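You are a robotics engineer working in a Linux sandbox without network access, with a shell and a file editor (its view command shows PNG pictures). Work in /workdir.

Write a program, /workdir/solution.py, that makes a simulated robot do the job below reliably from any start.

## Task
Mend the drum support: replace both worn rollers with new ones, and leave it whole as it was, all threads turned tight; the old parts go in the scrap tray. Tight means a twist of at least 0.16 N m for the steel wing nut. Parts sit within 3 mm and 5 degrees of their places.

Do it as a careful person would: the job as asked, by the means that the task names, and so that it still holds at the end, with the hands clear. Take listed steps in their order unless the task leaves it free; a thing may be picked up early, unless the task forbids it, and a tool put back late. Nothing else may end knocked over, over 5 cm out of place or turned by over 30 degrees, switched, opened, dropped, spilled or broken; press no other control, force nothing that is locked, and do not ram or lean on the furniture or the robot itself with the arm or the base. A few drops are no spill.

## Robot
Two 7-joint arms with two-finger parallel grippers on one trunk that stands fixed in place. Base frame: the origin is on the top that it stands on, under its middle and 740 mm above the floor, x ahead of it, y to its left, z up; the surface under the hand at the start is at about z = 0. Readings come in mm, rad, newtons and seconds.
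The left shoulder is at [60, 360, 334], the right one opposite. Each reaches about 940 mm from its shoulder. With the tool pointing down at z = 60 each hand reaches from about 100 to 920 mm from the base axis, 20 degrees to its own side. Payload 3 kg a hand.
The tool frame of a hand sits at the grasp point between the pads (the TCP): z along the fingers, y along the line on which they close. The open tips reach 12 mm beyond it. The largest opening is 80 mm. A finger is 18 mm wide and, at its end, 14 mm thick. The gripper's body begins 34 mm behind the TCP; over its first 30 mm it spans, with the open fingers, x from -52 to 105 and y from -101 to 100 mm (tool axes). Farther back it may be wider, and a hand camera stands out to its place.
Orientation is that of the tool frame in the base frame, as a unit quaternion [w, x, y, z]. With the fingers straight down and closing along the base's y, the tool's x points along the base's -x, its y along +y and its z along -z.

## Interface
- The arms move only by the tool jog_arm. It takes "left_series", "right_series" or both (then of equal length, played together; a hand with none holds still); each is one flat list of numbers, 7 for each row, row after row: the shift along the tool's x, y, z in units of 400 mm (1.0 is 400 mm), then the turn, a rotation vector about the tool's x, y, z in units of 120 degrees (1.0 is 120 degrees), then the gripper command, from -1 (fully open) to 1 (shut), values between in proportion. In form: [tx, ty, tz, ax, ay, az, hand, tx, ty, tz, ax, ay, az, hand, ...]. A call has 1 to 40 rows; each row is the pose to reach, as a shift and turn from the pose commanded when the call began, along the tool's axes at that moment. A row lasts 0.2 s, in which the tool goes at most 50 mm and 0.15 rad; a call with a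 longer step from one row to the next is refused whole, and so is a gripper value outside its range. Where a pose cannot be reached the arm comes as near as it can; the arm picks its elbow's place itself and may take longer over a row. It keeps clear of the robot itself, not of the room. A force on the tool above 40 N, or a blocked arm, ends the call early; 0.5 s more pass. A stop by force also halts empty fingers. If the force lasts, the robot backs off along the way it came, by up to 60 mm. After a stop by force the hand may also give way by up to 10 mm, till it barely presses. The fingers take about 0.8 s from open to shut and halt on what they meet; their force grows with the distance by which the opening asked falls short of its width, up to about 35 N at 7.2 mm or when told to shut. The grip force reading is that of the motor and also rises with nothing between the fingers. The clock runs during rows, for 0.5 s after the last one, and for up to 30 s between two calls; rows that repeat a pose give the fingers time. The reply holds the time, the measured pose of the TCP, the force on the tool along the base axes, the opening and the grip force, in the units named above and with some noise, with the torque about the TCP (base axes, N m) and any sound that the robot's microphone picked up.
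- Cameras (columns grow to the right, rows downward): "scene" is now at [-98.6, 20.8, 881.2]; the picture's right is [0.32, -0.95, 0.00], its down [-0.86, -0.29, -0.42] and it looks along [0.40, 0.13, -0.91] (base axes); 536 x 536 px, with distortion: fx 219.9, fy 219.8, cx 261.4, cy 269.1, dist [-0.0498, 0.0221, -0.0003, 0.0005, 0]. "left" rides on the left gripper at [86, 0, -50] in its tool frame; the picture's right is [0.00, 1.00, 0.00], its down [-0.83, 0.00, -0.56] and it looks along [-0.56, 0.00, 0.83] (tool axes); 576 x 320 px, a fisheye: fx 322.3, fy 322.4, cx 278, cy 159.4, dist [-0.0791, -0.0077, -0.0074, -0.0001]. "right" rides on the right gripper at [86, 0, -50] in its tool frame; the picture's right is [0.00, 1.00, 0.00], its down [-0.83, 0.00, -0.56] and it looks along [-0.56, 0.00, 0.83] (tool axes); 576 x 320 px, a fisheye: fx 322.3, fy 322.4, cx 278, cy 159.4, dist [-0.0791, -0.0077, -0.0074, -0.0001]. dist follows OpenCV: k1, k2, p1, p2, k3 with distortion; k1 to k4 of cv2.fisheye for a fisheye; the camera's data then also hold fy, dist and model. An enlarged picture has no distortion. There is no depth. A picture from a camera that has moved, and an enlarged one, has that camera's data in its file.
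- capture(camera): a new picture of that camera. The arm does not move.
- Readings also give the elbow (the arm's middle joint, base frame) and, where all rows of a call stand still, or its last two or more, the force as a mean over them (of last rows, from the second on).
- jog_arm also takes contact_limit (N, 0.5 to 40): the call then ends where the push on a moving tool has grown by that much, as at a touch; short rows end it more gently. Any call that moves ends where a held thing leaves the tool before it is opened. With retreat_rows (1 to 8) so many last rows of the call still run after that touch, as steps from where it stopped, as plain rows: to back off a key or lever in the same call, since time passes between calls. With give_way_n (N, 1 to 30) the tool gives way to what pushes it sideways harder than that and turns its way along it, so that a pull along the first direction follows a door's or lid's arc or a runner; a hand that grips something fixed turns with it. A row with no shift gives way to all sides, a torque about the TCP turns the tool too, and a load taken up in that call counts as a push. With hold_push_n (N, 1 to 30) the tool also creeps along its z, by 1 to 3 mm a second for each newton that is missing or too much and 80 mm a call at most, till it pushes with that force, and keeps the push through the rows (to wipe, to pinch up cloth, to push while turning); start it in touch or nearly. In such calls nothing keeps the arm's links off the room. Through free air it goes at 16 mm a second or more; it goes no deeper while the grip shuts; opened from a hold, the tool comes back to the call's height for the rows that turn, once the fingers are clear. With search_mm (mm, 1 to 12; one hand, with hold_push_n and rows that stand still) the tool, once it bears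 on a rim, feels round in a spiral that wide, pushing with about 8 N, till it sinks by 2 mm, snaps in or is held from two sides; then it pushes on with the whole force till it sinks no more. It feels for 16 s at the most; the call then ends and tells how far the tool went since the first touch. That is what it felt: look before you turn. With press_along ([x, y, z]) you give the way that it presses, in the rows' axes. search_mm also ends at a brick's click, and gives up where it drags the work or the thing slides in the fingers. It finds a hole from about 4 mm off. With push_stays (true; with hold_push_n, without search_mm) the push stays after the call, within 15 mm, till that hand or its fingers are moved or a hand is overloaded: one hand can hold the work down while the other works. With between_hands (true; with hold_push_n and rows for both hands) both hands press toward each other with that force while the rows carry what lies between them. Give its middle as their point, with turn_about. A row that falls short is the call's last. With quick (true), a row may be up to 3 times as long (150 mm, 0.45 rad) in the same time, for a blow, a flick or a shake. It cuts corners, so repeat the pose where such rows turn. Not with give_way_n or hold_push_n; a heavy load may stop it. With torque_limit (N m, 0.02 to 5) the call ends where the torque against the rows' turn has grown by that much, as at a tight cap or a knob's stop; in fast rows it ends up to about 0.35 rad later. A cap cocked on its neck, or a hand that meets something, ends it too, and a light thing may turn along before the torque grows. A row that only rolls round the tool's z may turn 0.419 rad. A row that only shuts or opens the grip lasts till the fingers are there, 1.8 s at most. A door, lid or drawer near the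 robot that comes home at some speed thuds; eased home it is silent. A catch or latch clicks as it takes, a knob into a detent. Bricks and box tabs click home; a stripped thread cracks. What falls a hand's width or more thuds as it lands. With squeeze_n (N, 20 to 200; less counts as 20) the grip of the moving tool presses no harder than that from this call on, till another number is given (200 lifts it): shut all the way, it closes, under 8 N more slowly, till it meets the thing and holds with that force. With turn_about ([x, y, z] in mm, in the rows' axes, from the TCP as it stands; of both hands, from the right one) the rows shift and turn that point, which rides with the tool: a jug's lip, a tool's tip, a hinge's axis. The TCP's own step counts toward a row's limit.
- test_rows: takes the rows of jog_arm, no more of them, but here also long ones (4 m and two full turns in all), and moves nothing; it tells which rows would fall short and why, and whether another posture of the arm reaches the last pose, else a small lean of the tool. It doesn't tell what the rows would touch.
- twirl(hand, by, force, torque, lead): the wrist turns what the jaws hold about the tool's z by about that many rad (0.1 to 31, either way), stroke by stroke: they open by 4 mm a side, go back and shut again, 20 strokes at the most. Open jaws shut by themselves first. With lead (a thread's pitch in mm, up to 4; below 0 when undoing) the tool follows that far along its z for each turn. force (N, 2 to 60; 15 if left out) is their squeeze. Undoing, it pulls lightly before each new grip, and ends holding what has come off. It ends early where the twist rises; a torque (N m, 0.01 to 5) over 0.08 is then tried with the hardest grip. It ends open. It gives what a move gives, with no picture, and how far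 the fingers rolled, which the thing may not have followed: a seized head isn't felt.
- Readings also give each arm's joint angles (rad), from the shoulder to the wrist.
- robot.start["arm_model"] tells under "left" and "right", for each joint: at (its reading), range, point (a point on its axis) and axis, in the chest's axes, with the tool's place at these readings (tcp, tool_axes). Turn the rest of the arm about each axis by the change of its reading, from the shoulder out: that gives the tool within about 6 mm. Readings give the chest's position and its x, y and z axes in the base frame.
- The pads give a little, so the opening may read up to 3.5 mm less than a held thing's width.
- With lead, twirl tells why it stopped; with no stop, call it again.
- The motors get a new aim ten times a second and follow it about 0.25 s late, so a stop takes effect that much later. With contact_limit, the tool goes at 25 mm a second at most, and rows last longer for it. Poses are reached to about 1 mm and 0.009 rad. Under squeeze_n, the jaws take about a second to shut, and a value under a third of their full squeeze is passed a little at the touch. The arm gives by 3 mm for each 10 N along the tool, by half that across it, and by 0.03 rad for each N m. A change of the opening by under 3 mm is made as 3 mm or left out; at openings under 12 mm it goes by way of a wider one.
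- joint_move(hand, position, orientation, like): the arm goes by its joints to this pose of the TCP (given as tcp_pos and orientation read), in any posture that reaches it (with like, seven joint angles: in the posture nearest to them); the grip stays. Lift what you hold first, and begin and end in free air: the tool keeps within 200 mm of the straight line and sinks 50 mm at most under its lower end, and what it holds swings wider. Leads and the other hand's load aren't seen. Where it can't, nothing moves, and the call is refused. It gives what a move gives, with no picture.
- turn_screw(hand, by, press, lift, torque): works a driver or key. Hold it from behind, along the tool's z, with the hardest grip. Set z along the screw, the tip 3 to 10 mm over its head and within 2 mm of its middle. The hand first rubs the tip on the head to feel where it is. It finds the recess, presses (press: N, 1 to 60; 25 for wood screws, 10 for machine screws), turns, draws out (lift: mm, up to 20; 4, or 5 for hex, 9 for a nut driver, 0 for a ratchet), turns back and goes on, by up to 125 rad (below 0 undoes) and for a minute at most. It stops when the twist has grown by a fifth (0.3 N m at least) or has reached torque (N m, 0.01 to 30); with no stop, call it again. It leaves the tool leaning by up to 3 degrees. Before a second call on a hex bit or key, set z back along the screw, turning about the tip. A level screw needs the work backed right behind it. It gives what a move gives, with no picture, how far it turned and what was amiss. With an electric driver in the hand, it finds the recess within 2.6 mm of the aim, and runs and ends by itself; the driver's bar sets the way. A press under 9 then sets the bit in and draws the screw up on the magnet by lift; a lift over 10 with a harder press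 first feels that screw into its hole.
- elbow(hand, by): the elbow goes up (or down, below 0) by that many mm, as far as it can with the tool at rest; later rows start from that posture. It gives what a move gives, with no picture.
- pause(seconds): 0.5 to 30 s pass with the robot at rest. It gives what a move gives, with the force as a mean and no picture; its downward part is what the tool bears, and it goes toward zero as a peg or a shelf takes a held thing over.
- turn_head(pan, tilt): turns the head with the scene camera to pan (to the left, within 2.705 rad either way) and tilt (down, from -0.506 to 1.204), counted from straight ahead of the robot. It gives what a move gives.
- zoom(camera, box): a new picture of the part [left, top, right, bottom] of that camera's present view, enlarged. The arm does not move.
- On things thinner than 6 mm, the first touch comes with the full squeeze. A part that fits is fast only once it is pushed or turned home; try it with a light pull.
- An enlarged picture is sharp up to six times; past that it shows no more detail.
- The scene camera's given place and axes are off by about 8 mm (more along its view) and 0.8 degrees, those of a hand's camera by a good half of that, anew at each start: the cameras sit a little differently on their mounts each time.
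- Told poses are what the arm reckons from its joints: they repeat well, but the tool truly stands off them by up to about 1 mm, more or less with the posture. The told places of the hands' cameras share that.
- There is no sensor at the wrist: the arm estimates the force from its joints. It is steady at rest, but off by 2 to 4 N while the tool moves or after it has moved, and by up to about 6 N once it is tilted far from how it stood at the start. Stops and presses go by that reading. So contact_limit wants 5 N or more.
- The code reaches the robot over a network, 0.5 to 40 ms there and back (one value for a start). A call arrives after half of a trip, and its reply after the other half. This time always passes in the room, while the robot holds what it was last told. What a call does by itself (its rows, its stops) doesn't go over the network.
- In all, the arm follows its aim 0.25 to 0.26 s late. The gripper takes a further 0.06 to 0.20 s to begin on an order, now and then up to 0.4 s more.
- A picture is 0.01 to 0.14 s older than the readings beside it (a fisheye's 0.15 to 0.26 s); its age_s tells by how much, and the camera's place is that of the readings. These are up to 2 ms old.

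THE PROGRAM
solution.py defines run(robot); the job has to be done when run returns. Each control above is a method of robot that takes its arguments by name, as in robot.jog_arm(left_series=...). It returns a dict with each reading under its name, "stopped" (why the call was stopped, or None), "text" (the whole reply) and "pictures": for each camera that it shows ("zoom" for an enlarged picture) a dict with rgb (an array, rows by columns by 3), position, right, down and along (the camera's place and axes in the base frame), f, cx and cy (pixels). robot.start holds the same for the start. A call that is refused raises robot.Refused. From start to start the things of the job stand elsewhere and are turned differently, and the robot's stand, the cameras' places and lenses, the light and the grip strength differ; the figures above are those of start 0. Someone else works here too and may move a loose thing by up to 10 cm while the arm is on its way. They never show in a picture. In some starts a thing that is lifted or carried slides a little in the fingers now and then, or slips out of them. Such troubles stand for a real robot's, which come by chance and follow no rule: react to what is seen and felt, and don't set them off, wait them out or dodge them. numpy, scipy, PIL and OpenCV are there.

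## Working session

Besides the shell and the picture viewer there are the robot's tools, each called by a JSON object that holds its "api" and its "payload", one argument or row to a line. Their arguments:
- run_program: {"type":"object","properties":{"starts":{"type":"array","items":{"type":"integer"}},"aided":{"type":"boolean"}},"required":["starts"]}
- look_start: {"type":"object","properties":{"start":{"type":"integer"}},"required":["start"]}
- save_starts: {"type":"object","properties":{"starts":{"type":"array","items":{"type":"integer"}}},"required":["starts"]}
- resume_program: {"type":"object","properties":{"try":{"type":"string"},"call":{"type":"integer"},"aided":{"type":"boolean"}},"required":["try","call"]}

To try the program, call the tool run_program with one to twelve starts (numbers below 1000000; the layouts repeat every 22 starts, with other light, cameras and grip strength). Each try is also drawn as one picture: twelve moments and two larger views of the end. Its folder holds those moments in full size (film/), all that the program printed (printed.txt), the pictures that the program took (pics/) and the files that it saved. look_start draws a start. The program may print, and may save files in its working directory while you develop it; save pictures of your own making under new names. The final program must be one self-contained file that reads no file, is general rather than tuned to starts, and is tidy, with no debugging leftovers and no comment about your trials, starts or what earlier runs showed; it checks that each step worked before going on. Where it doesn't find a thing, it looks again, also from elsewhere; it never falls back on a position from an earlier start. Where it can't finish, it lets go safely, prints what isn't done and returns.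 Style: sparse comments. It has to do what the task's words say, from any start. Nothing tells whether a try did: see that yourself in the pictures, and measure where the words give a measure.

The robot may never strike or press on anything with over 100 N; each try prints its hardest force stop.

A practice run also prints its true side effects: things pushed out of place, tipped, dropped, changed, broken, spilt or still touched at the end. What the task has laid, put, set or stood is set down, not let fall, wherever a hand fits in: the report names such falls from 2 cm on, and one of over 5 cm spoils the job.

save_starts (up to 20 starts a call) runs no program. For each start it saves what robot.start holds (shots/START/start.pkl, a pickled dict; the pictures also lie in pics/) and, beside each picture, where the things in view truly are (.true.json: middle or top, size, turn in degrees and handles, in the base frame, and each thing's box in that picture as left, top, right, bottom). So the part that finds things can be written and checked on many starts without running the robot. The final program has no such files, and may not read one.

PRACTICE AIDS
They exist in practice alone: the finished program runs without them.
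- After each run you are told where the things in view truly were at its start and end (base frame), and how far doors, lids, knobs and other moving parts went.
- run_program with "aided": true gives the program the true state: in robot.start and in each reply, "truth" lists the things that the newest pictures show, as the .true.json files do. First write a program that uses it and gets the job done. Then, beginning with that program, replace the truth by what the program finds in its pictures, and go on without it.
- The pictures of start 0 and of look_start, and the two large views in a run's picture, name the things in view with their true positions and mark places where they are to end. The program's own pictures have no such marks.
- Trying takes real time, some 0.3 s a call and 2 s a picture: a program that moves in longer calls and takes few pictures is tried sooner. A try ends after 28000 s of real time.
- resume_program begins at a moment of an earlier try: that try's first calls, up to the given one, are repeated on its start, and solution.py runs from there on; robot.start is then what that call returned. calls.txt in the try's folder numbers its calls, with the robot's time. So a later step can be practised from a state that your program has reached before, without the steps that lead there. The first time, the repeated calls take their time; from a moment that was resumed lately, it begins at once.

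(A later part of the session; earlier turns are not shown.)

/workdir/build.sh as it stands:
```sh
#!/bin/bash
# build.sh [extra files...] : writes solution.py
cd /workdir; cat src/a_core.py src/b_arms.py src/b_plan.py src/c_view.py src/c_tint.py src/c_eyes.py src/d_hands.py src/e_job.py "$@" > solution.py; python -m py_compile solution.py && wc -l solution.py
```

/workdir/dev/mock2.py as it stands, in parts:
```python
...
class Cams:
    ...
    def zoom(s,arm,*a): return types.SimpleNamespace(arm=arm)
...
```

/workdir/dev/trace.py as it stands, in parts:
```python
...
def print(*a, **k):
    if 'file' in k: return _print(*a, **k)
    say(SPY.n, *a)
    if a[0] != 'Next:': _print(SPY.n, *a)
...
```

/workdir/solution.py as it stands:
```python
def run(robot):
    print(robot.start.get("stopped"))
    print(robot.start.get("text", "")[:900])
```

{"api": "resume_program", "payload": {
  "try": "059_start326",
  "call": 411,
  "aided": true
}}

```text
start 326: the program ran to its end; ended at 680 s after 0 calls; force stops 0; side effects: drum spacer is still touched; picture: runs/061_start326/film.png
truly, at the start (base frame, mm): new roller middle [163.0, 191.0, 15.0], turned -131.0 degrees; spacer sleeve middle [407.0, 244.0, 67.0], turned -135.0 degrees; new roller middle [164.0, -25.0, 15.0], turned 148.0 degrees; spacer sleeve middle [279.0, 117.0, 67.0], turned -135.0 degrees; tie bar middle [343.0, 180.0, 86.0], turned -135.0 degrees; idler pulley middle [375.0, 148.0, 37.0], turned -135.0 degrees; steel wing nut middle [407.0, 244.0, 92.0], turned -135.0 degrees; steel wing nut middle [279.0, 117.0, 92.0], turned -135.0 degrees; pulley clip middle [375.0, 148.0, 52.0], turned -135.0 degrees; worn roller middle [407.0, 244.0, 43.0], turned -135.0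 degrees; worn roller middle [279.0, 117.0, 43.0], turned -135.0 degrees; drum scrap top [527.0, 429.0, 4.0], turned -99.0 degrees; drum support leaflet middle [594.0, 62.0, 133.0], turned -122.0 degrees; scrap tray middle [527.0, 429.0, 18.0], turned -99.0 degrees
truly, at the end (base frame, mm): new roller middle [407.0, 245.0, 43.0], turned -134.0 degrees; spacer sleeve middle [406.0, 243.0, 67.0], turned 80.0 degrees; new roller middle [279.0, 116.0, 43.0], turned 148.0 degrees; spacer sleeve middle [504.0, 289.0, 9.0], turned -150.0 degrees; tie bar middle [393.0, 544.0, 10.0], turned -135.0 degrees; idler pulley middle [375.0, 148.0, 37.0], turned -135.0 degrees; steel wing nut middle [262.0, -80.0, 11.0], turned 178.0 degrees; steel wing nut middle [313.0, -177.0, 11.0], turned -39.0 degrees; pulley clip middle [375.0, 148.0, 52.0], turned -135.0 degrees; worn roller middle [523.0, 392.0, 19.0], turned 28.0 degrees; worn roller middle [532.0, 457.0, 19.0], turned -100.0 degrees; drum scrap top [528.0, 430.0, 4.0], turned -99.0 degrees; scrap tray middle [528.0, 430.0, 18.0], turned -99.0 degrees; drum support leaflet middle [594.0, 62.0, 133.0], turned -122.0 degrees
stopped in row 3 (left hand): it sank and bears again, or is held from two sides; the commanded pose is now the measured one
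clock: 680.0
left_tcp_pos: [405.8, 243.3, 71.0]
left_orientation: [0.0, -0.123, 0.992, 0.0]
left_force: [2.1, 0.7, 0.4]
left_mean force: [-0.24, 0.22, 6.26]
left_wrist_torque: [0.24, 0.13, -0.03]
left_gripper_width: 19.1
left_grip_force: 31.4
left_joint angles: [0.408, 0.12, -0.072, 2.822, 0.042, 0.199, 0.541]
left_elbow: [172.0, 317.9, 638.0]
right_tcp_pos: [392.5, -208.2, 499.4]
right_orientation: [0.001, -0.214, 0.977, 0.0]
right_force: [-0.4, -0.5, 2.4]
right_mean force: [-0.33, -0.58, 2.35]
right_wrist_torque: [-0.01, -0.1, 0.05]
right_gripper_width: 79.9
right_grip_force: 0.0
right_joint angles: [0.84, -0.634, -0.29, 2.211, -0.171, 1.541, 0.178]
right_elbow: [-5.1, -467.9, 635.9]
left joints allow a turn about the tool's z of: [5.061, -2.269]
the left tool went since the first touch: [-1.2, 0.1, -2.2]
chest position: [0.1, -0.1, 334.0]
chest axes: [[1.0, -0.0001, 0.0], [0.0001, 1.0
```

```bash
cd /workdir; cp final_059.py solution.py; for r in 059_start326 060_start326; do echo $r; awk '{printf "%s:%.1f%s ", $1, $2-p, substr($4,1,1)=="j"?"":substr($4,1,1); p=$2}' runs/$r/calls.txt; echo; done
```

```text
059_start326
1:1.1t 2:1.9 3:0.1t 4:2.9 5:0.1c 6:0.1z 7:0.0z 8:0.1z 9:0.1z 10:3.8t 11:2.4 12:2.3 13:0.9e 14:0.0c 15:3.9e 16:0.1t 17:1.9 18:0.9e 19:0.0z 20:1.0e 21:0.0t 22:3.8 23:1.4e 24:3.8 25:1.1e 26:0.0z 27:0.3t 28:2.1 29:0.0z 30:0.3t 31:3.7 32:3.8 33:0.0z 34:5.0t 35:2.3 36:2.4 37:1.0e 38:0.2t 39:2.3 40:2.4 41:1.1e 42:0.1z 43:1.0e 44:0.1t 45:3.7 46:3.7 47:0.1z 48:0.2t 49:2.2 50:0.0z 51:0.2t 52:3.3 53:0.9e 54:3.4 55:1.0e 56:0.0z 57:3.3e 58:0.1t 59:2.1 60:2.2 61:0.8e 62:0.1c 63:1.4e 64:0.1t 65:2.2 66:0.9 67:1.8 68:1.3 69:1.0 70:2.1 71:2.6 72:2.1 73:0.8 74:2.4 75:2.7 76:2.2 77:0.7 78:2.4 79:2.7 80:2.2 81:0.8 82:2.3 83:2.6 84:2.2 85:0.7 86:2.4 87:2.6 88:2.3 89:0.8 90:2.4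 91:2.5 92:2.1 93:0.9 94:2.4 95:2.6 96:2.2 97:0.8 98:2.4 99:2.8 100:2.2 101:0.7 102:2.4 103:2.4 104:2.1 105:0.8 106:2.4 107:2.7 108:2.2 109:0.7 110:1.2 111:0.7 112:2.4 113:2.6 114:2.2 115:0.8 116:1.1 117:0.8 118:2.5 119:2.7 120:2.5 121:0.7 122:1.2 123:1.5 124:0.3t 125:2.1 126:0.9e 127:2.1 128:0.9e 129:0.0c 130:1.8 131:4.6 132:1.1 133:1.2 134:1.1 135:0.9e 136:0.1t 137:4.4 138:1.5 139:1.0 140:1.8 141:1.3 142:2.0 143:2.3 144:2.8 145:2.1 146:0.9 147:2.4 148:2.7 149:2.2 150:0.7 151:2.4 152:2.7 153:2.2 154:0.7 155:2.4 156:2.6 157:2.1 158:0.8 159:2.3 160:2.4 161:2.2 162:0.7 163:2.4 164:2.4 165:2.2 166:0.7 167:2.4 168:2.7 169:2.2 170:0.7 171:2.4 172:2.6 173:2.1 174:0.7 175:2.4 176:2.4 177:2.1 178:0.8 179:1.1 180:0.8 181:2.3 182:2.5 183:2.1 184:0.7 185:1.2 186:1.0 187:2.3 188:2.6 189:2.1 190:0.9 191:1.1 192:0.8 193:2.4 194:2.9 195:2.2 196:0.9 197:1.2 198:1.5 199:1.0e 200:0.1t 201:2.7 202:1.3e 203:0.0c 204:1.8 205:4.8 206:1.0 207:1.1 208:1.2 209:0.1t 210:2.1 211:2.2 212:0.9 213:1.8 214:0.9 215:1.6 216:12.3t 217:2.1 218:0.9e 219:2.1 220:0.9e 221:0.0c 222:1.6 223:4.8 224:0.9 225:1.2 226:1.1 227:0.9e 228:0.1t 229:2.7 230:1.4 231:1.9 232:1.2 233:2.1 234:1.1e 235:0.0t 236:3.0 237:2.9 238:0.1c 239:1.8 240:4.7 241:1.0 242:1.1 243:1.2 244:0.1t 245:2.5 246:1.4 247:1.7 248:1.7 249:2.1 250:0.3t 251:2.7 252:0.9e 253:0.0c 254:1.8 255:4.6 256:0.9 257:1.2 258:1.1 259:1.0e 260:0.1t 261:2.0 262:0.8e 263:1.8 264:0.8e 265:1.6 266:1.7 267:1.5 268:2.7 269:1.0e 270:0.2t 271:3.6 272:1.0e 273:2.8 274:1.0e 275:0.0c 276:1.6 277:4.7 278:0.9 279:1.2 280:1.1 281:1.3e 282:0.1t 283:2.6 284:2.5 285:1.6 286:1.7 287:1.7 288:2.8 289:0.3t 290:1.7 291:0.8e 292:0.1c 293:1.6 294:4.7 295:0.9 296:1.2 297:1.1 298:1.0e 299:0.1t 300:2.4 301:2.4 302:1.7 303:0.0z 304:2.2 305:0.1z 306:1.5 307:2.6 308:1.4 309:2.2 310:0.1t 311:1.9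 312:0.1c 313:0.2z 314:1.7 315:4.8 316:1.0 317:1.1 318:1.1 319:0.3t 320:3.3 321:3.4 322:0.8e 323:0.1z 324:2.1 325:0.1z 326:1.5 327:2.6 328:1.5 329:2.1 330:0.9e 331:0.3t 332:2.2 333:2.1 334:1.8 335:0.0c 336:0.3z 337:1.9 338:4.7 339:1.0 340:1.2 341:1.1 342:0.1t 343:2.4 344:2.3 345:0.9e 346:0.0z 347:2.2 348:0.0z 349:1.6 350:2.5 351:1.5 352:2.1 353:1.0e 354:0.0t 355:2.6 356:0.0z 357:1.3 358:3.3 359:0.7 360:1.2 361:11.3 362:0.8 363:1.0 364:0.9 365:1.2 366:0.9 367:0.3t 368:2.3 369:2.2 370:0.8e 371:0.0z 372:2.2 373:0.1z 374:1.5 375:2.6 376:1.6 377:2.2 378:0.9e 379:0.0t 380:2.2 381:0.0z 382:1.3 383:3.2 384:0.8 385:1.1 386:8.6 387:0.8 388:1.0 389:1.0 390:1.1 391:1.0 392:0.1t 393:2.6 394:0.8e 395:0.1z 396:2.3 397:0.0z 398:1.6 399:2.4 400:1.6 401:2.2 402:0.9e 403:0.0t 404:2.4 405:2.3 406:0.1z 407:1.5 408:3.2 409:0.8 410:1.2 411:13.4 412:0.8 413:0.9 414:1.0 415:1.1 416:1.0 417:0.1t 418:1.8 419:0.0z 420:2.4 421:0.0z 422:1.6 423:2.3 424:1.2 425:2.2 426:0.0t 427:2.8 428:0.0z 429:1.6 430:3.1 431:0.7 432:1.2 433:0.8 434:1.2 435:8.7 436:0.8 437:1.0 438:1.2 439:1.1 440:1.0 441:0.2t 442:1.9 443:2.8 444:0.8e 445:0.1z 446:2.7 447:0.0z 448:1.6 449:2.4 450:1.1 451:2.2 452:0.9e 453:0.0t 454:2.2 455:2.1 456:0.1z 457:1.4 458:3.8 459:0.9 460:1.2 461:0.7 462:0.1t 463:3.2 464:0.8e 465:0.1z 466:2.4 467:0.0z 468:1.7 469:2.5 470:1.2 471:2.3 472:0.9e 473:0.2t 474:2.4 475:0.8e 476:1.9 477:0.1z 478:1.5 479:1.7 480:0.7 481:1.2 482:3.6 483:0.7 484:1.2 485:1.9 486:2.4 487:2.8 488:2.1 489:0.8 490:2.3 491:2.4 492:2.1 493:0.9 494:2.4 495:2.5 496:2.3 497:0.7 498:2.4 499:2.5 500:2.2 501:0.7 502:2.4 503:2.6 504:2.1 505:0.8 506:2.3 507:2.6 508:2.2 509:0.8 510:2.4 511:2.7 512:2.2 513:0.7 514:2.4 515:2.8 516:2.1 517:0.8 518:2.3 519:2.8 520:2.1 521:0.8 522:2.4 523:2.6 524:2.1 525:0.8 526:2.3 527:2.8 528:8.5 529:3.2 530:2.3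 531:2.4 532:5.7 533:1.2 534:1.2 535:0.8 536:0.7t 537:2.4 538:0.8e 539:2.4 540:1.1e 541:0.0z 542:2.4 543:0.0z 544:1.6 545:2.6 546:1.1 547:2.4 548:0.8e 549:0.1t 550:3.7 551:0.9e 552:0.0z 553:1.6 554:1.5 555:0.8 556:1.6 557:1.6 558:1.9 559:2.6 560:2.1 561:0.9 562:2.4 563:2.7 564:2.2 565:0.7 566:2.6 567:2.4 568:2.2 569:0.7 570:2.4 571:2.6 572:2.1 573:0.8 574:2.5 575:2.4 576:2.2 577:0.7 578:2.4 579:2.6 580:2.1 581:0.8 582:2.3 583:2.6 584:2.1 585:0.8 586:2.4 587:2.5 588:2.2 589:0.7 590:2.4 591:2.6 592:2.2 593:0.7 594:2.4 595:2.4 596:2.1 597:0.8 598:2.3 599:2.8 600:8.5 601:3.2 602:2.4 603:2.5 604:9.4 605:1.1 606:1.2 607:1.2 608:0.7 609:0.4t 610:1.6 611:1.7 612:0.1z 613:0.4t 614:2.7 615:2.0 616:0.8e 617:0.1z 618:1.2e 619:0.2t 620:2.3 621:2.2 622:0.0c 623:0.3z 624:0.5t 625:1.7 626:0.1c 627:0.2z 628:0.3t 629:2.2 630:2.1 
060_start326
1:1.1t 2:1.9 3:0.1t 4:2.9 5:0.1c 6:0.0z 7:0.1z 8:0.0z 9:0.1z 10:3.2t 11:2.4 12:2.3 13:0.9e 14:0.0c 15:3.4e 16:0.1t 17:1.9 18:0.9e 19:0.0z 20:1.0e 21:0.0t 22:3.8 23:1.4e 24:3.8 25:1.1e 26:0.1z 27:0.2t 28:2.1 29:0.1z 30:0.2t 31:3.7 32:3.8 33:0.0z 34:3.9t 35:2.3 36:0.9e 37:2.3 38:1.0e 39:0.2t 40:2.3 41:2.4 42:1.1e 43:0.1z 44:1.0e 45:0.0t 46:3.8 47:3.7 48:0.1z 49:0.1t 50:2.2 51:0.0z 52:0.2t 53:3.4 54:0.8e 55:3.4 56:1.1e 57:0.0z 58:2.6e 59:0.1t 60:2.1 61:2.2 62:0.0c 63:0.6t 64:2.2 65:0.9 66:1.8 67:1.3 68:1.0 69:1.9 70:2.6 71:2.1 72:0.8 73:2.4 74:2.8 75:2.1 76:0.8 77:2.4 78:2.6 79:2.2 80:0.7 81:2.5 82:2.5 83:2.1 84:0.8 85:2.4 86:2.5 87:2.4 88:0.8 89:2.4 90:2.5 91:2.2 92:0.8 93:2.5 94:2.7 95:2.3 96:0.7 97:2.4 98:2.8 99:2.1 100:0.8 101:2.5 102:2.7 103:2.2 104:0.7 105:2.5 106:2.5 107:2.2 108:0.7 109:1.2 110:0.7 111:2.4 112:2.7 113:2.2 114:0.8 115:1.2 116:0.7 117:2.4 118:2.6 119:2.1 120:0.8 121:1.1 122:1.6 123:0.2t 124:2.2 125:0.8e 126:2.2 127:0.8e 128:0.1c 129:1.7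 130:4.8 131:1.1 132:1.1 133:1.2 134:0.9e 135:0.1t 136:3.1 137:0.9e 138:2.7 139:1.0 140:1.8 141:1.3 142:2.0 143:1.9 144:2.8 145:2.1 146:0.8 147:2.4 148:2.6 149:2.2 150:0.7 151:2.4 152:2.8 153:2.1 154:0.7 155:2.4 156:2.4 157:2.1 158:0.8 159:2.4 160:2.6 161:2.1 162:0.8 163:2.4 164:2.5 165:2.2 166:0.7 167:2.4 168:2.6 169:2.2 170:0.8 171:2.3 172:2.4 173:2.1 174:0.8 175:2.4 176:2.6 177:2.2 178:0.7 179:1.1 180:0.8 181:2.4 182:2.5 183:2.2 184:0.7 185:1.2 186:0.9 187:2.4 188:2.7 189:2.2 190:0.7 191:1.2 192:0.8 193:2.3 194:3.0 195:2.1 196:0.8 197:1.1 198:1.6 199:1.0e 200:0.0t 201:2.8 202:1.2e 203:0.1c 204:1.8 205:4.8 206:1.0 207:1.1 208:1.2 209:0.1t 210:2.1 211:2.2 212:0.9 213:1.8 214:1.1 215:1.6 216:11.2t 217:2.2 218:0.8e 219:2.2 220:0.8e 221:0.1c 222:1.5 223:4.8 224:0.9 225:1.2 226:1.2 227:0.9e 228:0.0t 229:2.8 230:0.8e 231:1.4 232:1.7 233:1.2 234:2.1 235:1.0e 236:0.1t 237:2.9 238:3.0 239:0.0c 240:1.8 241:4.6 242:1.0 243:1.1 244:1.2 245:0.1t 246:2.5 247:1.4 248:1.7 249:1.7 250:2.2 251:0.2t 252:2.7 253:0.8e 254:0.1c 255:1.8 256:4.6 257:1.0 258:1.1 259:1.2 260:1.0e 261:0.1t 262:1.9 263:0.9e 264:1.7 265:0.9e 266:1.5 267:1.8 268:1.6 269:2.8 270:1.0e 271:0.2t 272:3.5 273:1.1e 274:2.7 275:1.0e 276:0.1c 277:1.6 278:4.7 279:1.2 280:1.1 281:1.2 282:1.1e 283:0.2t 284:2.6 285:2.5 286:1.6 287:1.7 288:1.7 289:2.7 290:0.3t 291:1.8 292:0.0c 293:1.6 294:4.7 295:1.0 296:1.1 297:1.2 298:0.3t 299:2.3 300:2.4 301:1.7 302:0.1z 303:2.1 304:0.1z 305:1.6 306:2.5 307:1.7 308:2.1 309:0.1t 310:2.0 311:0.0c 312:0.2z 313:1.8 314:4.6 315:1.0 316:1.1 317:1.2 318:1.0e 319:0.0t 320:3.4 321:3.3 322:0.1z 323:2.2 324:0.0z 325:1.6 326:2.6 327:1.4 328:2.2 329:0.4t 330:2.1 331:2.2 332:1.7 333:0.9e 334:0.0c 335:0.3z 336:1.7 337:4.7 338:1.0 339:1.1 340:1.2 341:0.9e 342:0.2t 343:2.0 344:0.9e 345:2.1 346:2.2 347:0.0z 348:2.2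 349:0.0z 350:1.6 351:2.6 352:1.6 353:2.2 354:0.1t 355:2.6 356:0.0z 357:1.3 358:8.6 359:0.9 360:1.2 361:0.9 362:0.3t 363:3.9 364:1.8 365:0.0z 366:2.2 367:0.1z 368:1.5 369:2.6 370:1.6 371:2.2 372:0.1t 373:2.2 374:0.0z 375:1.3 376:3.2 377:0.7 378:1.2 379:10.7 380:0.7 381:1.1 382:1.0 383:1.1 384:1.0 385:0.1t 386:2.6 387:0.0z 388:2.4 389:0.0z 390:1.6 391:2.3 392:1.7 393:2.1 394:0.1t 395:2.4 396:2.3 397:0.9e 398:0.1z 399:1.5 400:5.5 401:0.9 402:1.2 403:0.9 404:1.0e 405:0.0t 406:1.8 407:0.8e 408:0.1z 409:2.3 410:0.1z 411:1.6 412:2.3 413:1.2 414:2.1 415:0.9e 416:0.1t 417:2.7 418:0.1z 419:1.5 420:3.2 421:0.7 422:1.3 423:3.7 424:0.8 425:1.0 426:1.0 427:1.2 428:0.9 429:0.2t 430:2.3 431:0.9e 432:2.3 433:0.9e 434:0.0z 435:2.8 436:0.0z 437:1.7 438:2.3 439:1.0 440:2.1 441:0.9e 442:0.1t 443:2.1 444:0.9e 445:2.1 446:0.1z 447:1.4 448:3.3 449:0.7 450:1.1 451:1.2 452:1.1 453:0.8 454:0.1t 455:3.1 456:0.1z 457:2.4 458:0.0z 459:1.6 460:2.5 461:1.2 462:2.3 463:0.2t 464:2.4 465:2.5 466:0.1z 467:1.5 468:1.7 469:0.7 470:1.7 471:1.9 472:2.4 473:2.5 474:2.1 475:0.8 476:2.3 477:2.6 478:2.1 479:0.8 480:2.3 481:2.6 482:2.2 483:0.8 484:2.5 485:2.5 486:2.2 487:0.7 488:2.4 489:2.7 490:2.4 491:0.8 492:1.9 493:2.6 494:2.1 495:0.8 496:2.3 497:2.8 498:2.1 499:0.8 500:2.3 501:2.6 502:2.1 503:0.8 504:1.9 505:2.6 506:2.2 507:0.7 508:2.4 509:2.7 510:2.1 511:0.8 512:2.3 513:2.6 514:8.6 515:3.1 516:2.4 517:2.5 518:5.0 519:0.8 520:1.2 521:0.7 522:0.5t 523:2.1 524:0.9e 525:2.5 526:1.3e 527:0.0z 528:2.4 529:0.1z 530:1.5 531:2.6 532:1.7 533:2.3 534:0.1t 535:3.8 536:0.0z 537:1.5 538:1.5 539:0.8 540:1.7 541:1.5 542:2.4 543:2.5 544:2.2 545:0.7 546:2.4 547:3.0 548:2.1 549:0.8 550:2.3 551:2.4 552:2.2 553:0.8 554:2.3 555:2.4 556:2.2 557:0.8 558:2.5 559:2.4 560:2.1 561:0.8 562:2.3 563:2.6 564:2.2 565:0.7 566:2.4 567:2.7 568:2.2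 569:0.7 570:2.5 571:2.8 572:2.1 573:0.7 574:2.6 575:2.6 576:2.1 577:0.8 578:2.3 579:2.6 580:2.2 581:0.7 582:2.4 583:2.7 584:8.6 585:3.5 586:2.4 587:2.7 588:10.1 589:1.1 590:1.3 591:1.1 592:0.8 593:0.3t 594:3.1 595:1.8 596:0.0z 597:0.5t 598:1.7 599:0.8e 600:1.6 601:0.9e 602:0.0z 603:1.2e 604:0.2t 605:2.4 606:2.1 607:0.1c 608:0.2z 609:0.5t 610:1.2 611:0.0c 612:0.2z 613:0.3t 614:3.1 
```

```bash
cd /workdir; cat > solution.py <<'EOF'
def run(robot):
    print(robot.start.get("text", "")[:700])
EOF
```

```text
(no output)
```

{"api": "resume_program", "payload": {
  "try": "059_start326",
  "call": 604,
  "aided": true
}}

```text
start 326: the program ran to its end; ended at 1033 s after 0 calls; force stops 1, the hardest at 40 N; side effects: drum nut is still touched; picture: runs/062_start326/film.png
truly, at the start (base frame, mm): new roller middle [163.0, 191.0, 15.0], turned -131.0 degrees; spacer sleeve middle [407.0, 244.0, 67.0], turned -135.0 degrees; new roller middle [164.0, -25.0, 15.0], turned 148.0 degrees; spacer sleeve middle [279.0, 117.0, 67.0], turned -135.0 degrees; tie bar middle [343.0, 180.0, 86.0], turned -135.0 degrees; idler pulley middle [375.0, 148.0, 37.0], turned -135.0 degrees; steel wing nut middle [407.0, 244.0, 92.0], turned -135.0 degrees; steel wing nut middle [279.0, 117.0, 92.0], turned -135.0 degrees; pulley clip middle [375.0, 148.0, 52.0], turned -135.0 degrees; worn roller middle [407.0, 244.0, 43.0], turned -135.0 degrees; worn roller middle [279.0, 117.0, 43.0], turned -135.0 degrees; drum scrap top [527.0, 429.0, 4.0], turned -99.0 degrees; drum support leaflet middle [594.0, 62.0, 133.0], turned -122.0 degrees; scrap tray middle [527.0, 429.0, 18.0], turned -99.0 degrees
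truly, at the end (base frame, mm): new roller middle [407.0, 245.0, 43.0], turned -134.0 degrees; spacer sleeve middle [406.0, 244.0, 67.0], turned 79.0 degrees; new roller middle [279.0, 116.0, 43.0], turned 147.0 degrees; spacer sleeve middle [280.0, 117.0, 67.0], turned -158.0 degrees; tie bar middle [343.0, 180.0, 86.0], turned -135.0 degrees; idler pulley middle [375.0, 148.0, 37.0], turned -135.0 degrees; steel wing nut middle [407.0, 244.0, 92.0], turned -152.0 degrees; pulley clip middle [375.0, 148.0, 52.0], turned -135.0 degrees; worn roller middle [523.0, 392.0, 19.0], turned 28.0 degrees; worn roller middle [532.0, 457.0, 19.0], turned -100.0 degrees; drum scrap top [528.0, 430.0, 4.0], turned -99.0 degrees; drum support leaflet middle [594.0, 62.0, 133.0], turned -122.0 degrees; scrap tray middle [528.0, 430.0, 18.0], turned -99.0 degrees
clock: 1032.9
left_tcp_pos: [278.9, 116.6, 94.7]
left_orientation: [-0.002, 1.0, 0.024, 0.001]
left_force: [-0.1, 3.5, 1.4]
left_wrist_torque: [0.18, 0.02, 0.17]
left_gripper_width: 21.1
left_grip_force: 30.9
left_joint angles: [0.635, -0.054, 0.216, 2.946, 0.033, 0.25, -2.274]
left_elbow: [101.1, 307.9, 654.1]
right_tcp_pos: [392.6, -208.0, 499.4]
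right_orientation: [0.001, -0.214, 0.977, 0.0]
right_force: [-0.2, -0.9, 1.9]
right_wrist_torque: [0.11, -0.13, 0.15]
right_gripper_width: 79.9
right_grip_force: 0.1
right_joint angles: [0.831, -0.632, -0.284, 2.211, -0.168, 1.541, 0.175]
right_elbow: [-5.9, -466.0, 635.8]
left joints allow a turn about the tool's z of: [1.396, -4.363]
chest posit
```

```bash
cd /workdir; cp final_059.py solution.py; grep -h "^  stop" runs/0[3-6]*/trace.txt | grep -v "it sank\|left the tool" | sed 's/stop [0-9]*//; s/row [0-9]*/row N/' | cut -c1-130 | sort | uniq -c | sort -rn | head -20; grep -h "^  torque" runs/060*/trace.txt runs/058*/trace.txt
```

```text
      6    stopped in row N (left hand): the force on the tool passed its limit at 40 N (the readings are from after the stop); the comman
      4    stopped in row N (right hand): the force on the tool passed its limit at 40 N (the readings are from after the stop); the comma
      2    stopped in row N (right hand): the arm was blocked (forearm on something outside); the commanded pose is now the measured one
      2    stopped in row N (left hand): the arm was blocked (hand on something outside); the commanded pose is now the measured one
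      1    stopped in row N (right hand): the arm was blocked (upper arm on something outside); the commanded pose is now the measured one
      1    stopped in row N (right hand): the arm was blocked (hand on something outside); the commanded pose is now the measured one
      1    stopped in row N (left hand): the force on the tool passed its limit at 59 N (the readings are from after the stop); the comman
      1    stopped in row N (left hand): the force on the tool passed its limit at 44 N (the readings are from after the stop); the comman
      1    stopped in row N (left hand): the arm was blocked (arm near the robot's body); the commanded pose is now the measured one
      1    stopped (left hand): the arm was blocked (hand on something outside); the commanded pose is now the measured one
  torque 0.18 0.01 stopped in row 17 
  torque 0.24 -0.03 stopped in row 3 (
  torque -0.11 0.52 stopped in row 15 
  torque -0.05 0.19 stopped in row 14 
  torque 0.0 0.05 stopped in row 13 
  torque -0.07 0.31 stopped in row 37 
  torque 0.13 0.22 stopped in row 26 
  torque 0.53 0.28 stopped in row 4 (
  torque 0.26 -0.23 stopped in row 31 
  torque 0.81 -0.24 stopped in row 4 (
```

```bash
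cd /workdir; grep -B3 -A3 "passed its limit" runs/0[3-6]*/trace.txt | cut -c1-200 | head -120; cat > solution.py <<'EOF'
def run(robot):
    print(robot.start.get("stopped"))
EOF
```

```text
runs/032_start18/trace.txt-  tray 51 True 0.59 [526.1, 426.8] 80.9
runs/032_start18/trace.txt-51 Next: take off the wing nut
runs/032_start18/trace.txt-  closed 56 left [406.1, 242.98, 95.5, 1.18, 0.0] 19.5
runs/032_start18/trace.txt:  stop 116 stopped in row 20 (left hand): the force on the tool passed its limit at 40 N (the readings are from after the stop); the commanded pose is now the me
runs/032_start18/trace.txt-  lower 116 1.7
runs/032_start18/trace.txt-119 Next: take off the wing nut
runs/032_start18/trace.txt-  closed 125 left [278.72, 115.79, 95.5, -1.97, 0.0] 19.5
--
runs/033_start18/trace.txt:  stop 4 stopped in row 20 (left hand): the force on the tool passed its limit at 40 N (the readings are from after the stop); the commanded pose is now the me
--
runs/038_start18/trace.txt-  examine 310 3 [329.0, -272.0, 6.0] credit 1.23 [329.0, -272.0, 7.0] tilt 126
runs/038_start18/trace.txt-  inspect 310 True [328.5, -272.2, 7.1] tilt 126 err [-0.5, -1.2, -0.9] true tilt 126 post None
runs/038_start18/trace.txt-310 Next: stand the tie bar on the table
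runs/038_start18/trace.txt:  stop 316 stopped in row 1 (left hand): the force on the tool passed its limit at 40 N (the readings are from after the stop); the commanded pose is now the mea
runs/038_start18/trace.txt-  closed 316 left [290.89, -312.78, 20.0, -2.43, 0.0] 4.8
runs/038_start18/trace.txt-  tip_back 320 True
runs/038_start18/trace.txt-  examine 330 3 [342.0, -287.0, 7.0] credit 1.24 [343.0, -289.0, 9.0] tilt 0
--
runs/039_start26/trace.txt-  lower 340 28.7
runs/039_start26/trace.txt-  stop 341 stopped in row 3 (left hand): it sank and bears again, or is held from two sides; the commanded pose is now the measured one
runs/039_start26/trace.txt-342 Setback: the new roller is not safe in the hand: it has turned in the jaws
runs/039_start26/trace.txt:  stop 343 stopped in row 2 (left hand): the force on the tool passed its limit at 44 N (the readings are from after the stop); the commanded pose is now the mea
runs/039_start26/trace.txt:  stop 344 stopped in row 2 (left hand): the force on the tool passed its limit at 59 N (the readings are from after the stop); the commanded pose is now the mea
runs/039_start26/trace.txt-  lower 345 65.0
runs/039_start26/trace.txt-348 Next: find the new roller
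runs/039_start26/trace.txt-  examine 361 3 [330.0, 135.0, 35.0] credit 1.4 [314.0, 151.0, 42.0] tilt 1
--
runs/044_start232/trace.txt-  inspect 292 True [448.8, -286.9, 43.0] tilt 0 err [-0.2, -0.9, 0.0] true tilt 0 post 1
runs/044_start232/trace.txt-292 Next: take off the worn roller
runs/044_start232/trace.txt-  closed 297 right [447.21, -286.13, 51.02, 2.85, 0.66] 57.4
runs/044_start232/trace.txt:  stop 298 stopped in row 4 (right hand): the force on the tool passed its limit at 40 N (the readings are from after the stop); the commanded pose is now the me
runs/044_start232/trace.txt:298 Setback: the worn roller does not come up: stopped in row 4 (right hand): the force on the tool passed its limit at 40 N (the readings are from after the stop); the com
runs/044_start232/trace.txt-  lower 299 51.7
runs/044_start232/trace.txt-302 Next: find the worn roller
runs/044_start232/trace.txt-  examine 311 3 [451.0, -271.0, 35.0] credit 1.29 [449.0, -286.0, 42.0] tilt 0
--
runs/048_start40/trace.txt-  calibrate 47 [343.4, 181.1, 0.0] [2.8, -0.5, -3.3] [0.1, -0.13, -0.17] 0.71
runs/048_start40/trace.txt-  nut yaws [-0.0, 0.0]
runs/048_start40/trace.txt-  tray 51 True 0.63 [527.5, 429.5] 80.8
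runs/048_start40/trace.txt:  stop 61 stopped in row 3 (left hand): the force on the tool passed its limit at 40 N (the readings are from after the stop); the commanded pose is now the mea
runs/048_start40/trace.txt-  force None
runs/048_start40/trace.txt-65 DRAG new roller True [31.8, -31.8, 0.0] ([164.0, -25.0, 15.0], 0, 148.0) ([164.0, -25.0, 15.0], 0, 148.0)
runs/048_start40/trace.txt-  examine 78 3 [189.0, -27.0, 20.0] credit 1.43 [165.0, -25.0, 13.0] tilt 1
--
runs/049_start212/trace.txt-  inspect 421 True [204.7, 80.6, 10.2] tilt 90 err [-0.3, -0.4, 0.2] true tilt 90 post None
runs/049_start212/trace.txt-421 Next: stand the wing nut on the table
runs/049_start212/trace.txt-  closed 426 right [203.83, 77.62, 16.99, 1.8, 0.6] 21.9
runs/049_start212/trace.txt:  stop 433 stopped in row 21 (right hand): the force on the tool passed its limit at 40 N (the readings are from after the stop); the commanded pose is now the m
runs/049_start212/trace.txt-  lower 433 -2.2
runs/049_start212/trace.txt-  examine 448 3 [200.0, 81.0, 15.0] credit 1.94 [196.0, 78.0, 11.0] tilt 0
runs/049_start212/trace.txt-  inspect 448 True [196.1, 78.2, 11.0] tilt 0 err [0.1, 0.2, -0.0] true tilt 0 post None
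--
runs/051_start26/trace.txt-  closed 694 left [231.79, 31.33, 15.0, 0.5, 0.0] 20.2
runs/051_start26/trace.txt-  held 699 0.71 [-0.1, 0.0, -0.0] [314.6, 150.8, 128.9] tilt 0 err [-0.4, -0.2, -0.1] true tilt 0
runs/051_start26/trace.txt-  lower 703 21.6
runs/051_start26/trace.txt:  stop 704 stopped in row 3 (left hand): the force on the tool passed its limit at 40 N (the readings are from after the stop); the commanded pose is now the mea
runs/051_start26/trace.txt-  lower 706 -2.2
runs/051_start26/trace.txt-709 Next: fit the tie bar
runs/051_start26/trace.txt-  spot 713 True 0.66 0.89 [734.2, 453.5, 10.0] tilt 0 err [0.2, -1.5, 0.0] true tilt 0
--
runs/051_start34/trace.txt-  held 589 0.74 [0.1, -0.1, 0.4] [449.4, -286.4, 129.3] tilt 0 err [0.4, 0.6, 0.3] true tilt 0
runs/051_start34/trace.txt-  lower 591 -0.5
runs/051_start34/trace.txt-594 Next: fit the tie bar
runs/051_start34/trace.txt:  stop 599 stopped in row 12 (right hand): the force on the tool passed its limit at 40 N (the readings are from after the stop); the commanded pose is now the m
runs/051_start34/trace.txt-  DRAG 603 True right
runs/051_start34/trace.txt-603 Next: find the tie bar
runs/051_start34/trace.txt-  examine 615 3 [440.0, -395.0, 10.0] credit 1.13 [373.0, -319.0, 10.0] tilt 0
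--
runs/054_start29/trace.txt-  examine 400 3 [530.0, 239.0, 28.0] credit 1.7 [530.0, 239.0, 29.0] tilt 90
runs/054_start29/trace.txt-  inspect 400 True [530.1, 238.7, 28.9] tilt 90 err [0.1, 0.7, -0.1] true tilt 90 post None
runs/054_start29/trace.txt-400 Next: stand the worn roller on the table
runs/054_start29/trace.txt:  stop 407 stopped in row 1 (left hand): the force on the tool passed its limit at 40 N (the readings are from after the stop); the commanded pose is now the mea
runs/054_start29/trace.txt-  closed 407 left [530.58, 239.78, 32.7, 1.12, 0.3] 30.0
runs/054_start29/trace.txt-  lower 416 0.1
runs/054_start29/trace.txt-  examine 436 3 [424.0, 496.0, 29.0] credit 1.91 [426.0, 501.0, 29.0] tilt 90
--
runs/054_start36/trace.txt-  examine 338 3 [312.0, 15.0, 11.0] credit 1.76 [317.0, 22.0, 11.0] tilt 90
runs/054_start36/trace.txt-  inspect 338 True [316.8, 21.5, 10.5] tilt 90 err [-0.2, -0.5, 0.5] true tilt 90 post None
runs/054_start36/trace.txt-338 Next: stand the wing nut on the table
runs/054_start36/trace.txt:  stop 344 stopped in row 1 (right hand): the force on the tool passed its limit at 40 N (the readings are from after the stop); the commanded pose is now the me
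runs/054_start36/trace.txt-  closed 344 right [316.0, 18.71, 16.99, 1.65, 0.6] 23.0
runs/054_start36/trace.txt-  lower 352 -2.8
runs/054_start36/trace.txt-  swing 355 right 76 -> 9 elbow [119.0, -278.0, 645.0] pose [312.9, 7.6, 134.8, 1.7, -0.4] j [0.6, 0.1, 0.4, 2.7, 0.9, 0.2, -1.5]
```

{"api": "resume_program", "payload": {
  "try": "059_start326",
  "call": 604,
  "aided": true
}}

```text
start 326: the program ran to its end; ended at 1033 s after 0 calls; force stops 0; side effects: drum nut is still touched; picture: runs/063_start326/film.png
truly, at the start (base frame, mm): new roller middle [163.0, 191.0, 15.0], turned -131.0 degrees; spacer sleeve middle [407.0, 244.0, 67.0], turned -135.0 degrees; new roller middle [164.0, -25.0, 15.0], turned 148.0 degrees; spacer sleeve middle [279.0, 117.0, 67.0], turned -135.0 degrees; tie bar middle [343.0, 180.0, 86.0], turned -135.0 degrees; idler pulley middle [375.0, 148.0, 37.0], turned -135.0 degrees; steel wing nut middle [407.0, 244.0, 92.0], turned -135.0 degrees; steel wing nut middle [279.0, 117.0, 92.0], turned -135.0 degrees; pulley clip middle [375.0, 148.0, 52.0], turned -135.0 degrees; worn roller middle [407.0, 244.0, 43.0], turned -135.0 degrees; worn roller middle [279.0, 117.0, 43.0], turned -135.0 degrees; drum scrap top [527.0, 429.0, 4.0], turned -99.0 degrees; drum support leaflet middle [594.0, 62.0, 133.0], turned -122.0 degrees; scrap tray middle [527.0, 429.0, 18.0], turned -99.0 degrees
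truly, at the end (base frame, mm): new roller middle [407.0, 245.0, 43.0], turned -134.0 degrees; spacer sleeve middle [406.0, 244.0, 67.0], turned 79.0 degrees; new roller middle [279.0, 116.0, 43.0], turned 147.0 degrees; spacer sleeve middle [280.0, 117.0, 67.0], turned -158.0 degrees; tie bar middle [343.0, 180.0, 86.0], turned -135.0 degrees; idler pulley middle [375.0, 148.0, 37.0], turned -135.0 degrees; steel wing nut middle [407.0, 244.0, 92.0], turned -152.0 degrees; steel wing nut middle [279.0, 117.0, 92.0], turned -136.0 degrees; pulley clip middle [375.0, 148.0, 52.0], turned -135.0 degrees; worn roller middle [523.0, 392.0, 19.0], turned 28.0 degrees; worn roller middle [532.0, 457.0, 19.0], turned -100.0 degrees; drum scrap top [528.0, 430.0, 4.0], turned -99.0 degrees; drum support leaflet middle [594.0, 62.0, 133.0], turned -122.0 degrees; scrap tray middle [528.0, 430.0, 18.0], turned -99.0 degrees
None
```

```bash
cd /workdir; cp final_059.py solution.py
```

```text
(no output)
```

```bash
cd /workdir; cat mont.py; python - <<'EOF'
import glob,cv2,numpy as np
ims=[]
for s in range(319,330):
    P=sorted(glob.glob(f'runs/059_start{s}/pics/*zoom.png'),key=lambda p:int(p.split('/')[-1].split('_')[0]))[-4:]
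    for p in P[:2]:
        im=cv2.imread(p); im=cv2.resize(im,(300,300),interpolation=cv2.INTER_AREA); cv2.putText(im,str(s),(5,22),0,0.7,(0,255,255),2); ims.append(im)
while len(ims)%6: ims.append(np.zeros_like(ims[0]))
cv2.imwrite('/tmp/ends.png',np.vstack([np.hstack(ims[i:i+6]) for i in range(0,len(ims),6)]))
EOF
```

```text
import sys
from PIL import Image
out=sys.argv[1]; nc=int(sys.argv[2]); sc=float(sys.argv[3]); fs=sys.argv[4:]
ims=[Image.open(f).convert('RGB') for f in fs]
ims=[im.resize((int(im.width*sc),int(im.height*sc)),Image.LANCZOS) for im in ims]
w=max(i.width for i in ims);h=max(i.height for i in ims)
W=Image.new('RGB',(w*nc,h*((len(ims)+nc-1)//nc)))
for i,im in enumerate(ims): W.paste(im,((i%nc)*w,(i//nc)*h))
W.save(out)
```

View /tmp/ends.png

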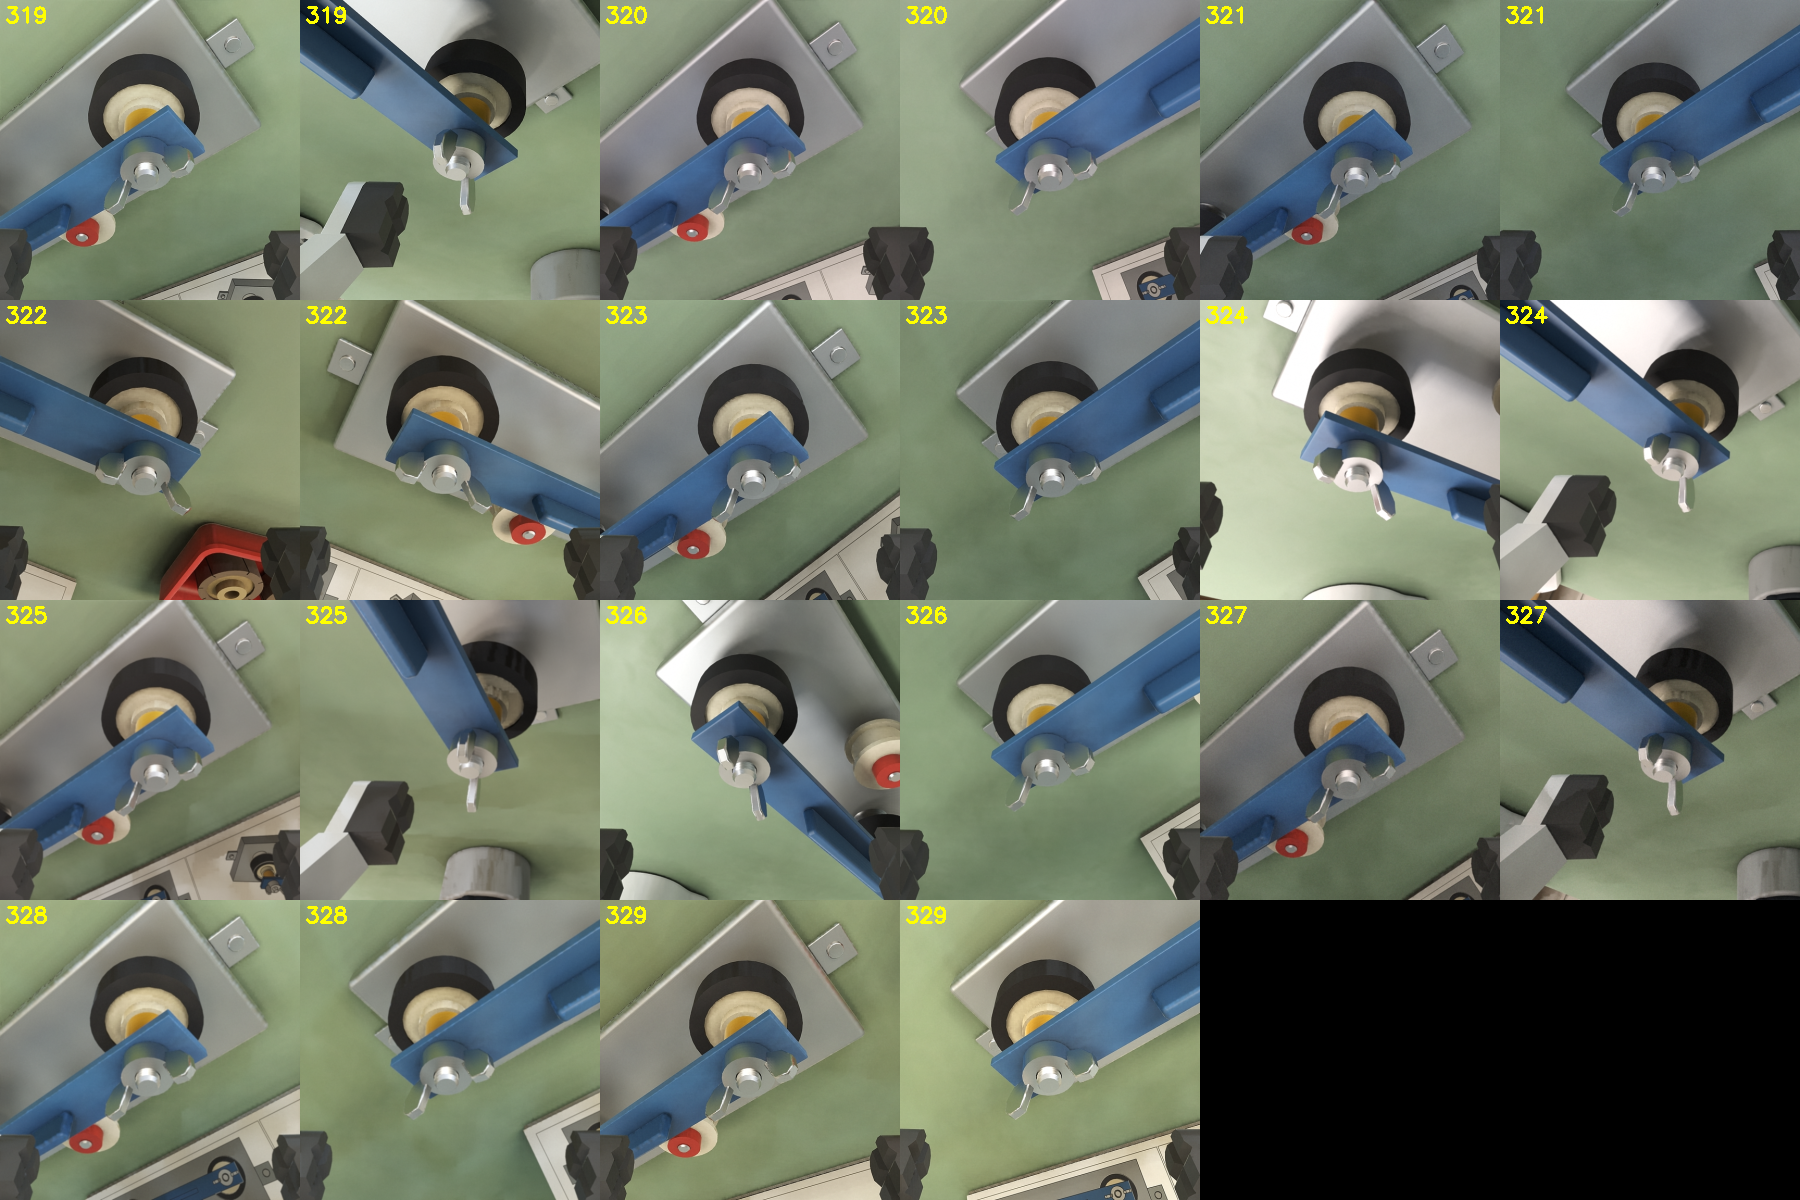

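```bash
cd /workdir; grep -l "breakaway\|torque" dev/e*.py; for f in $(grep -l "wrist_torque" dev/e*.py); do echo "== $f"; cat $f; done | head -120; tail -25 runs/059_start319/calls.txt
```

```text
dev/e13.py
dev/e14.py
dev/e8.py
== dev/e13.py
def experiment(robot):
    arm = Arm(robot, 'left')
    def show(r): 
        F, T = np.array(r['left_force']), np.array(r['left_wrist_torque'])
        _print(R(arm.tcp), R(F), R(T, 2), R(arm.joints, 2), r['left_elbow'], (r['stopped'] or '')[:60]); return F, T
    F0, T0 = show(robot.pause(seconds=0.5))
    for z in (40, 34, 31, 29, 28, 27, 26, 25, 24):
        arm.move(at_height(arm.pose, z), step=3, rest=2)
        F, T = show(robot.pause(seconds=0.5))
        if np.linalg.norm(F - F0) > 12: break
    F, T = (F - F0) @ arm.axes, (T - T0) @ arm.axes * 1000
    _print('tool axes: F', R(F), 'point', R(np.cross(F, T) / (F @ F)))
    robot.capture(camera='scene'); robot.zoom(camera='scene', box=[150, 200, 350, 400]); robot.capture(camera='right')
== dev/e14.py
def experiment(robot):
    arm = Arm(robot, 'left'); arm.opening = 0
    def show():
        r = robot.pause(seconds=1.0); arm.read(r)
        yaw = math.atan2(arm.axes[1, 1], arm.axes[0, 1])
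        t = truth_of(NUT, arm.tcp) if robot.capture(camera='left') else None
        return f"{math.degrees(yaw):.0f}/{r['left_wrist_torque'][2]:.2f}/{arm.width}/{t and t.get('turn', t.get('yaw'))}"
    out = [show()]
    for k in range(24):
        arm.move(arm.pose + (0, 0, 0, 0.06, 0), rest=1); out.append(show())
    _print('hand yaw/Tz/width/nut yaw:', ' '.join(out))
608 1019.5 s jog_arm
609 1029.3 s jog_arm
610 1032.7 s jog_arm
611 1033.8 s jog_arm
612 1034.9 s jog_arm
613 1035.6 s jog_arm
614 1036.0 s test_rows
615 1038.7 s jog_arm
616 1041.6 s jog_arm
617 1041.6 s zoom
618 1042.0 s test_rows
619 1043.5 s jog_arm
620 1046.6 s jog_arm
621 1046.7 s zoom
622 1047.1 s test_rows
623 1049.8 s jog_arm
624 1052.5 s jog_arm
625 1052.5 s capture
626 1052.7 s zoom
627 1053.3 s test_rows
628 1054.4 s jog_arm
629 1054.4 s capture
630 1054.6 s zoom
631 1054.9 s test_rows
632 1058.4 s jog_arm
```

```bash
cd /workdir; ./build.sh dev/trace.py dev/e14.py
```

```text
2439 solution.py
```

{"api": "resume_program", "payload": {
  "try": "059_start319",
  "call": 610,
  "aided": true
}}

```text
start 319: the program ran to its end; ended at 1093 s after 74 calls; force stops 0; side effects: drum nut is still touched; picture: runs/064_start319/film.png
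truly, at the start (base frame, mm): new roller middle [358.0, -3.0, 15.0], turned 88.0 degrees; spacer sleeve middle [407.0, 244.0, 67.0], turned -135.0 degrees; new roller middle [177.0, -35.0, 15.0], turned 121.0 degrees; spacer sleeve middle [279.0, 117.0, 67.0], turned -135.0 degrees; tie bar middle [343.0, 180.0, 86.0], turned -135.0 degrees; idler pulley middle [375.0, 148.0, 37.0], turned -135.0 degrees; steel wing nut middle [407.0, 244.0, 92.0], turned -135.0 degrees; steel wing nut middle [279.0, 117.0, 92.0], turned -135.0 degrees; pulley clip middle [375.0, 148.0, 52.0], turned -135.0 degrees; worn roller middle [407.0, 244.0, 43.0], turned -135.0 degrees; worn roller middle [279.0, 117.0, 43.0], turned -135.0 degrees; drum scrap top [493.0, 426.0, 4.0], turned -155.0 degrees; drum support leaflet middle [535.0, -70.0, 133.0], turned -137.0 degrees; scrap tray middle [493.0, 426.0, 18.0], turned -155.0 degrees
truly, at the end (base frame, mm): new roller middle [406.0, 244.0, 43.0], turned 87.0 degrees; new roller middle [280.0, 116.0, 43.0], turned 121.0 degrees; tie bar middle [344.0, 180.0, 86.0], turned -135.0 degrees; idler pulley middle [375.0, 148.0, 37.0], turned -135.0 degrees; steel wing nut middle [407.0, 244.0, 92.0], turned 44.0 degrees; steel wing nut middle [279.0, 117.0, 93.0], turned -102.0 degrees; pulley clip middle [375.0, 148.0, 52.0], turned -135.0 degrees; worn roller middle [462.0, 410.0, 19.0], turned -144.0 degrees; worn roller middle [521.0, 438.0, 19.0], turned 33.0 degrees; drum scrap top [493.0, 426.0, 4.0], turned -155.0 degrees; drum support leaflet middle [535.0, -70.0, 133.0], turned -137.0 degrees; scrap tray middle [493.0, 426.0, 18.0], turned -155.0 degrees
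hand yaw/Tz/width/nut yaw: -116/0.44/21.1/-162.0 -112/-0.03/20.8/-162.0 -109/-0.01/20.8/-162.0 -105/0.04/20.5/-162.0 -102/0.14/20.1/-162.0 -98/0.24/19.8/-162.0 -95/0.01/19.8/-162.0 -92/-0.19/19.8/-161.0 -89/-0.13/19.8/-157.0 -85/-0.30/19.8/-154.0 -82/0.01/19.8/-151.0 -78/0.02/19.8/-147.0 -75/0.03/19.8/-144.0 -71/0.12/19.8/-140.0 -68/-0.02/19.8/-137.0 -64/-0.01/19.8/-133.0 -61/0.01/19.8/-130.0 -58/-0.02/19.8/-126.0 -54/0.02/19.8/-123.0 -50/0.05/19.8/-119.0 -47/0.07/19.8/-116.0 -44/0.04/19.8/-112.0 -40/0.00/19.8/-109.0 -37/0.08/19.8/-105.0 -33/0.11/19.8/-102.0
```

```bash
cd /workdir; cp final_059.py solution.py
```

```text
(no output)
```

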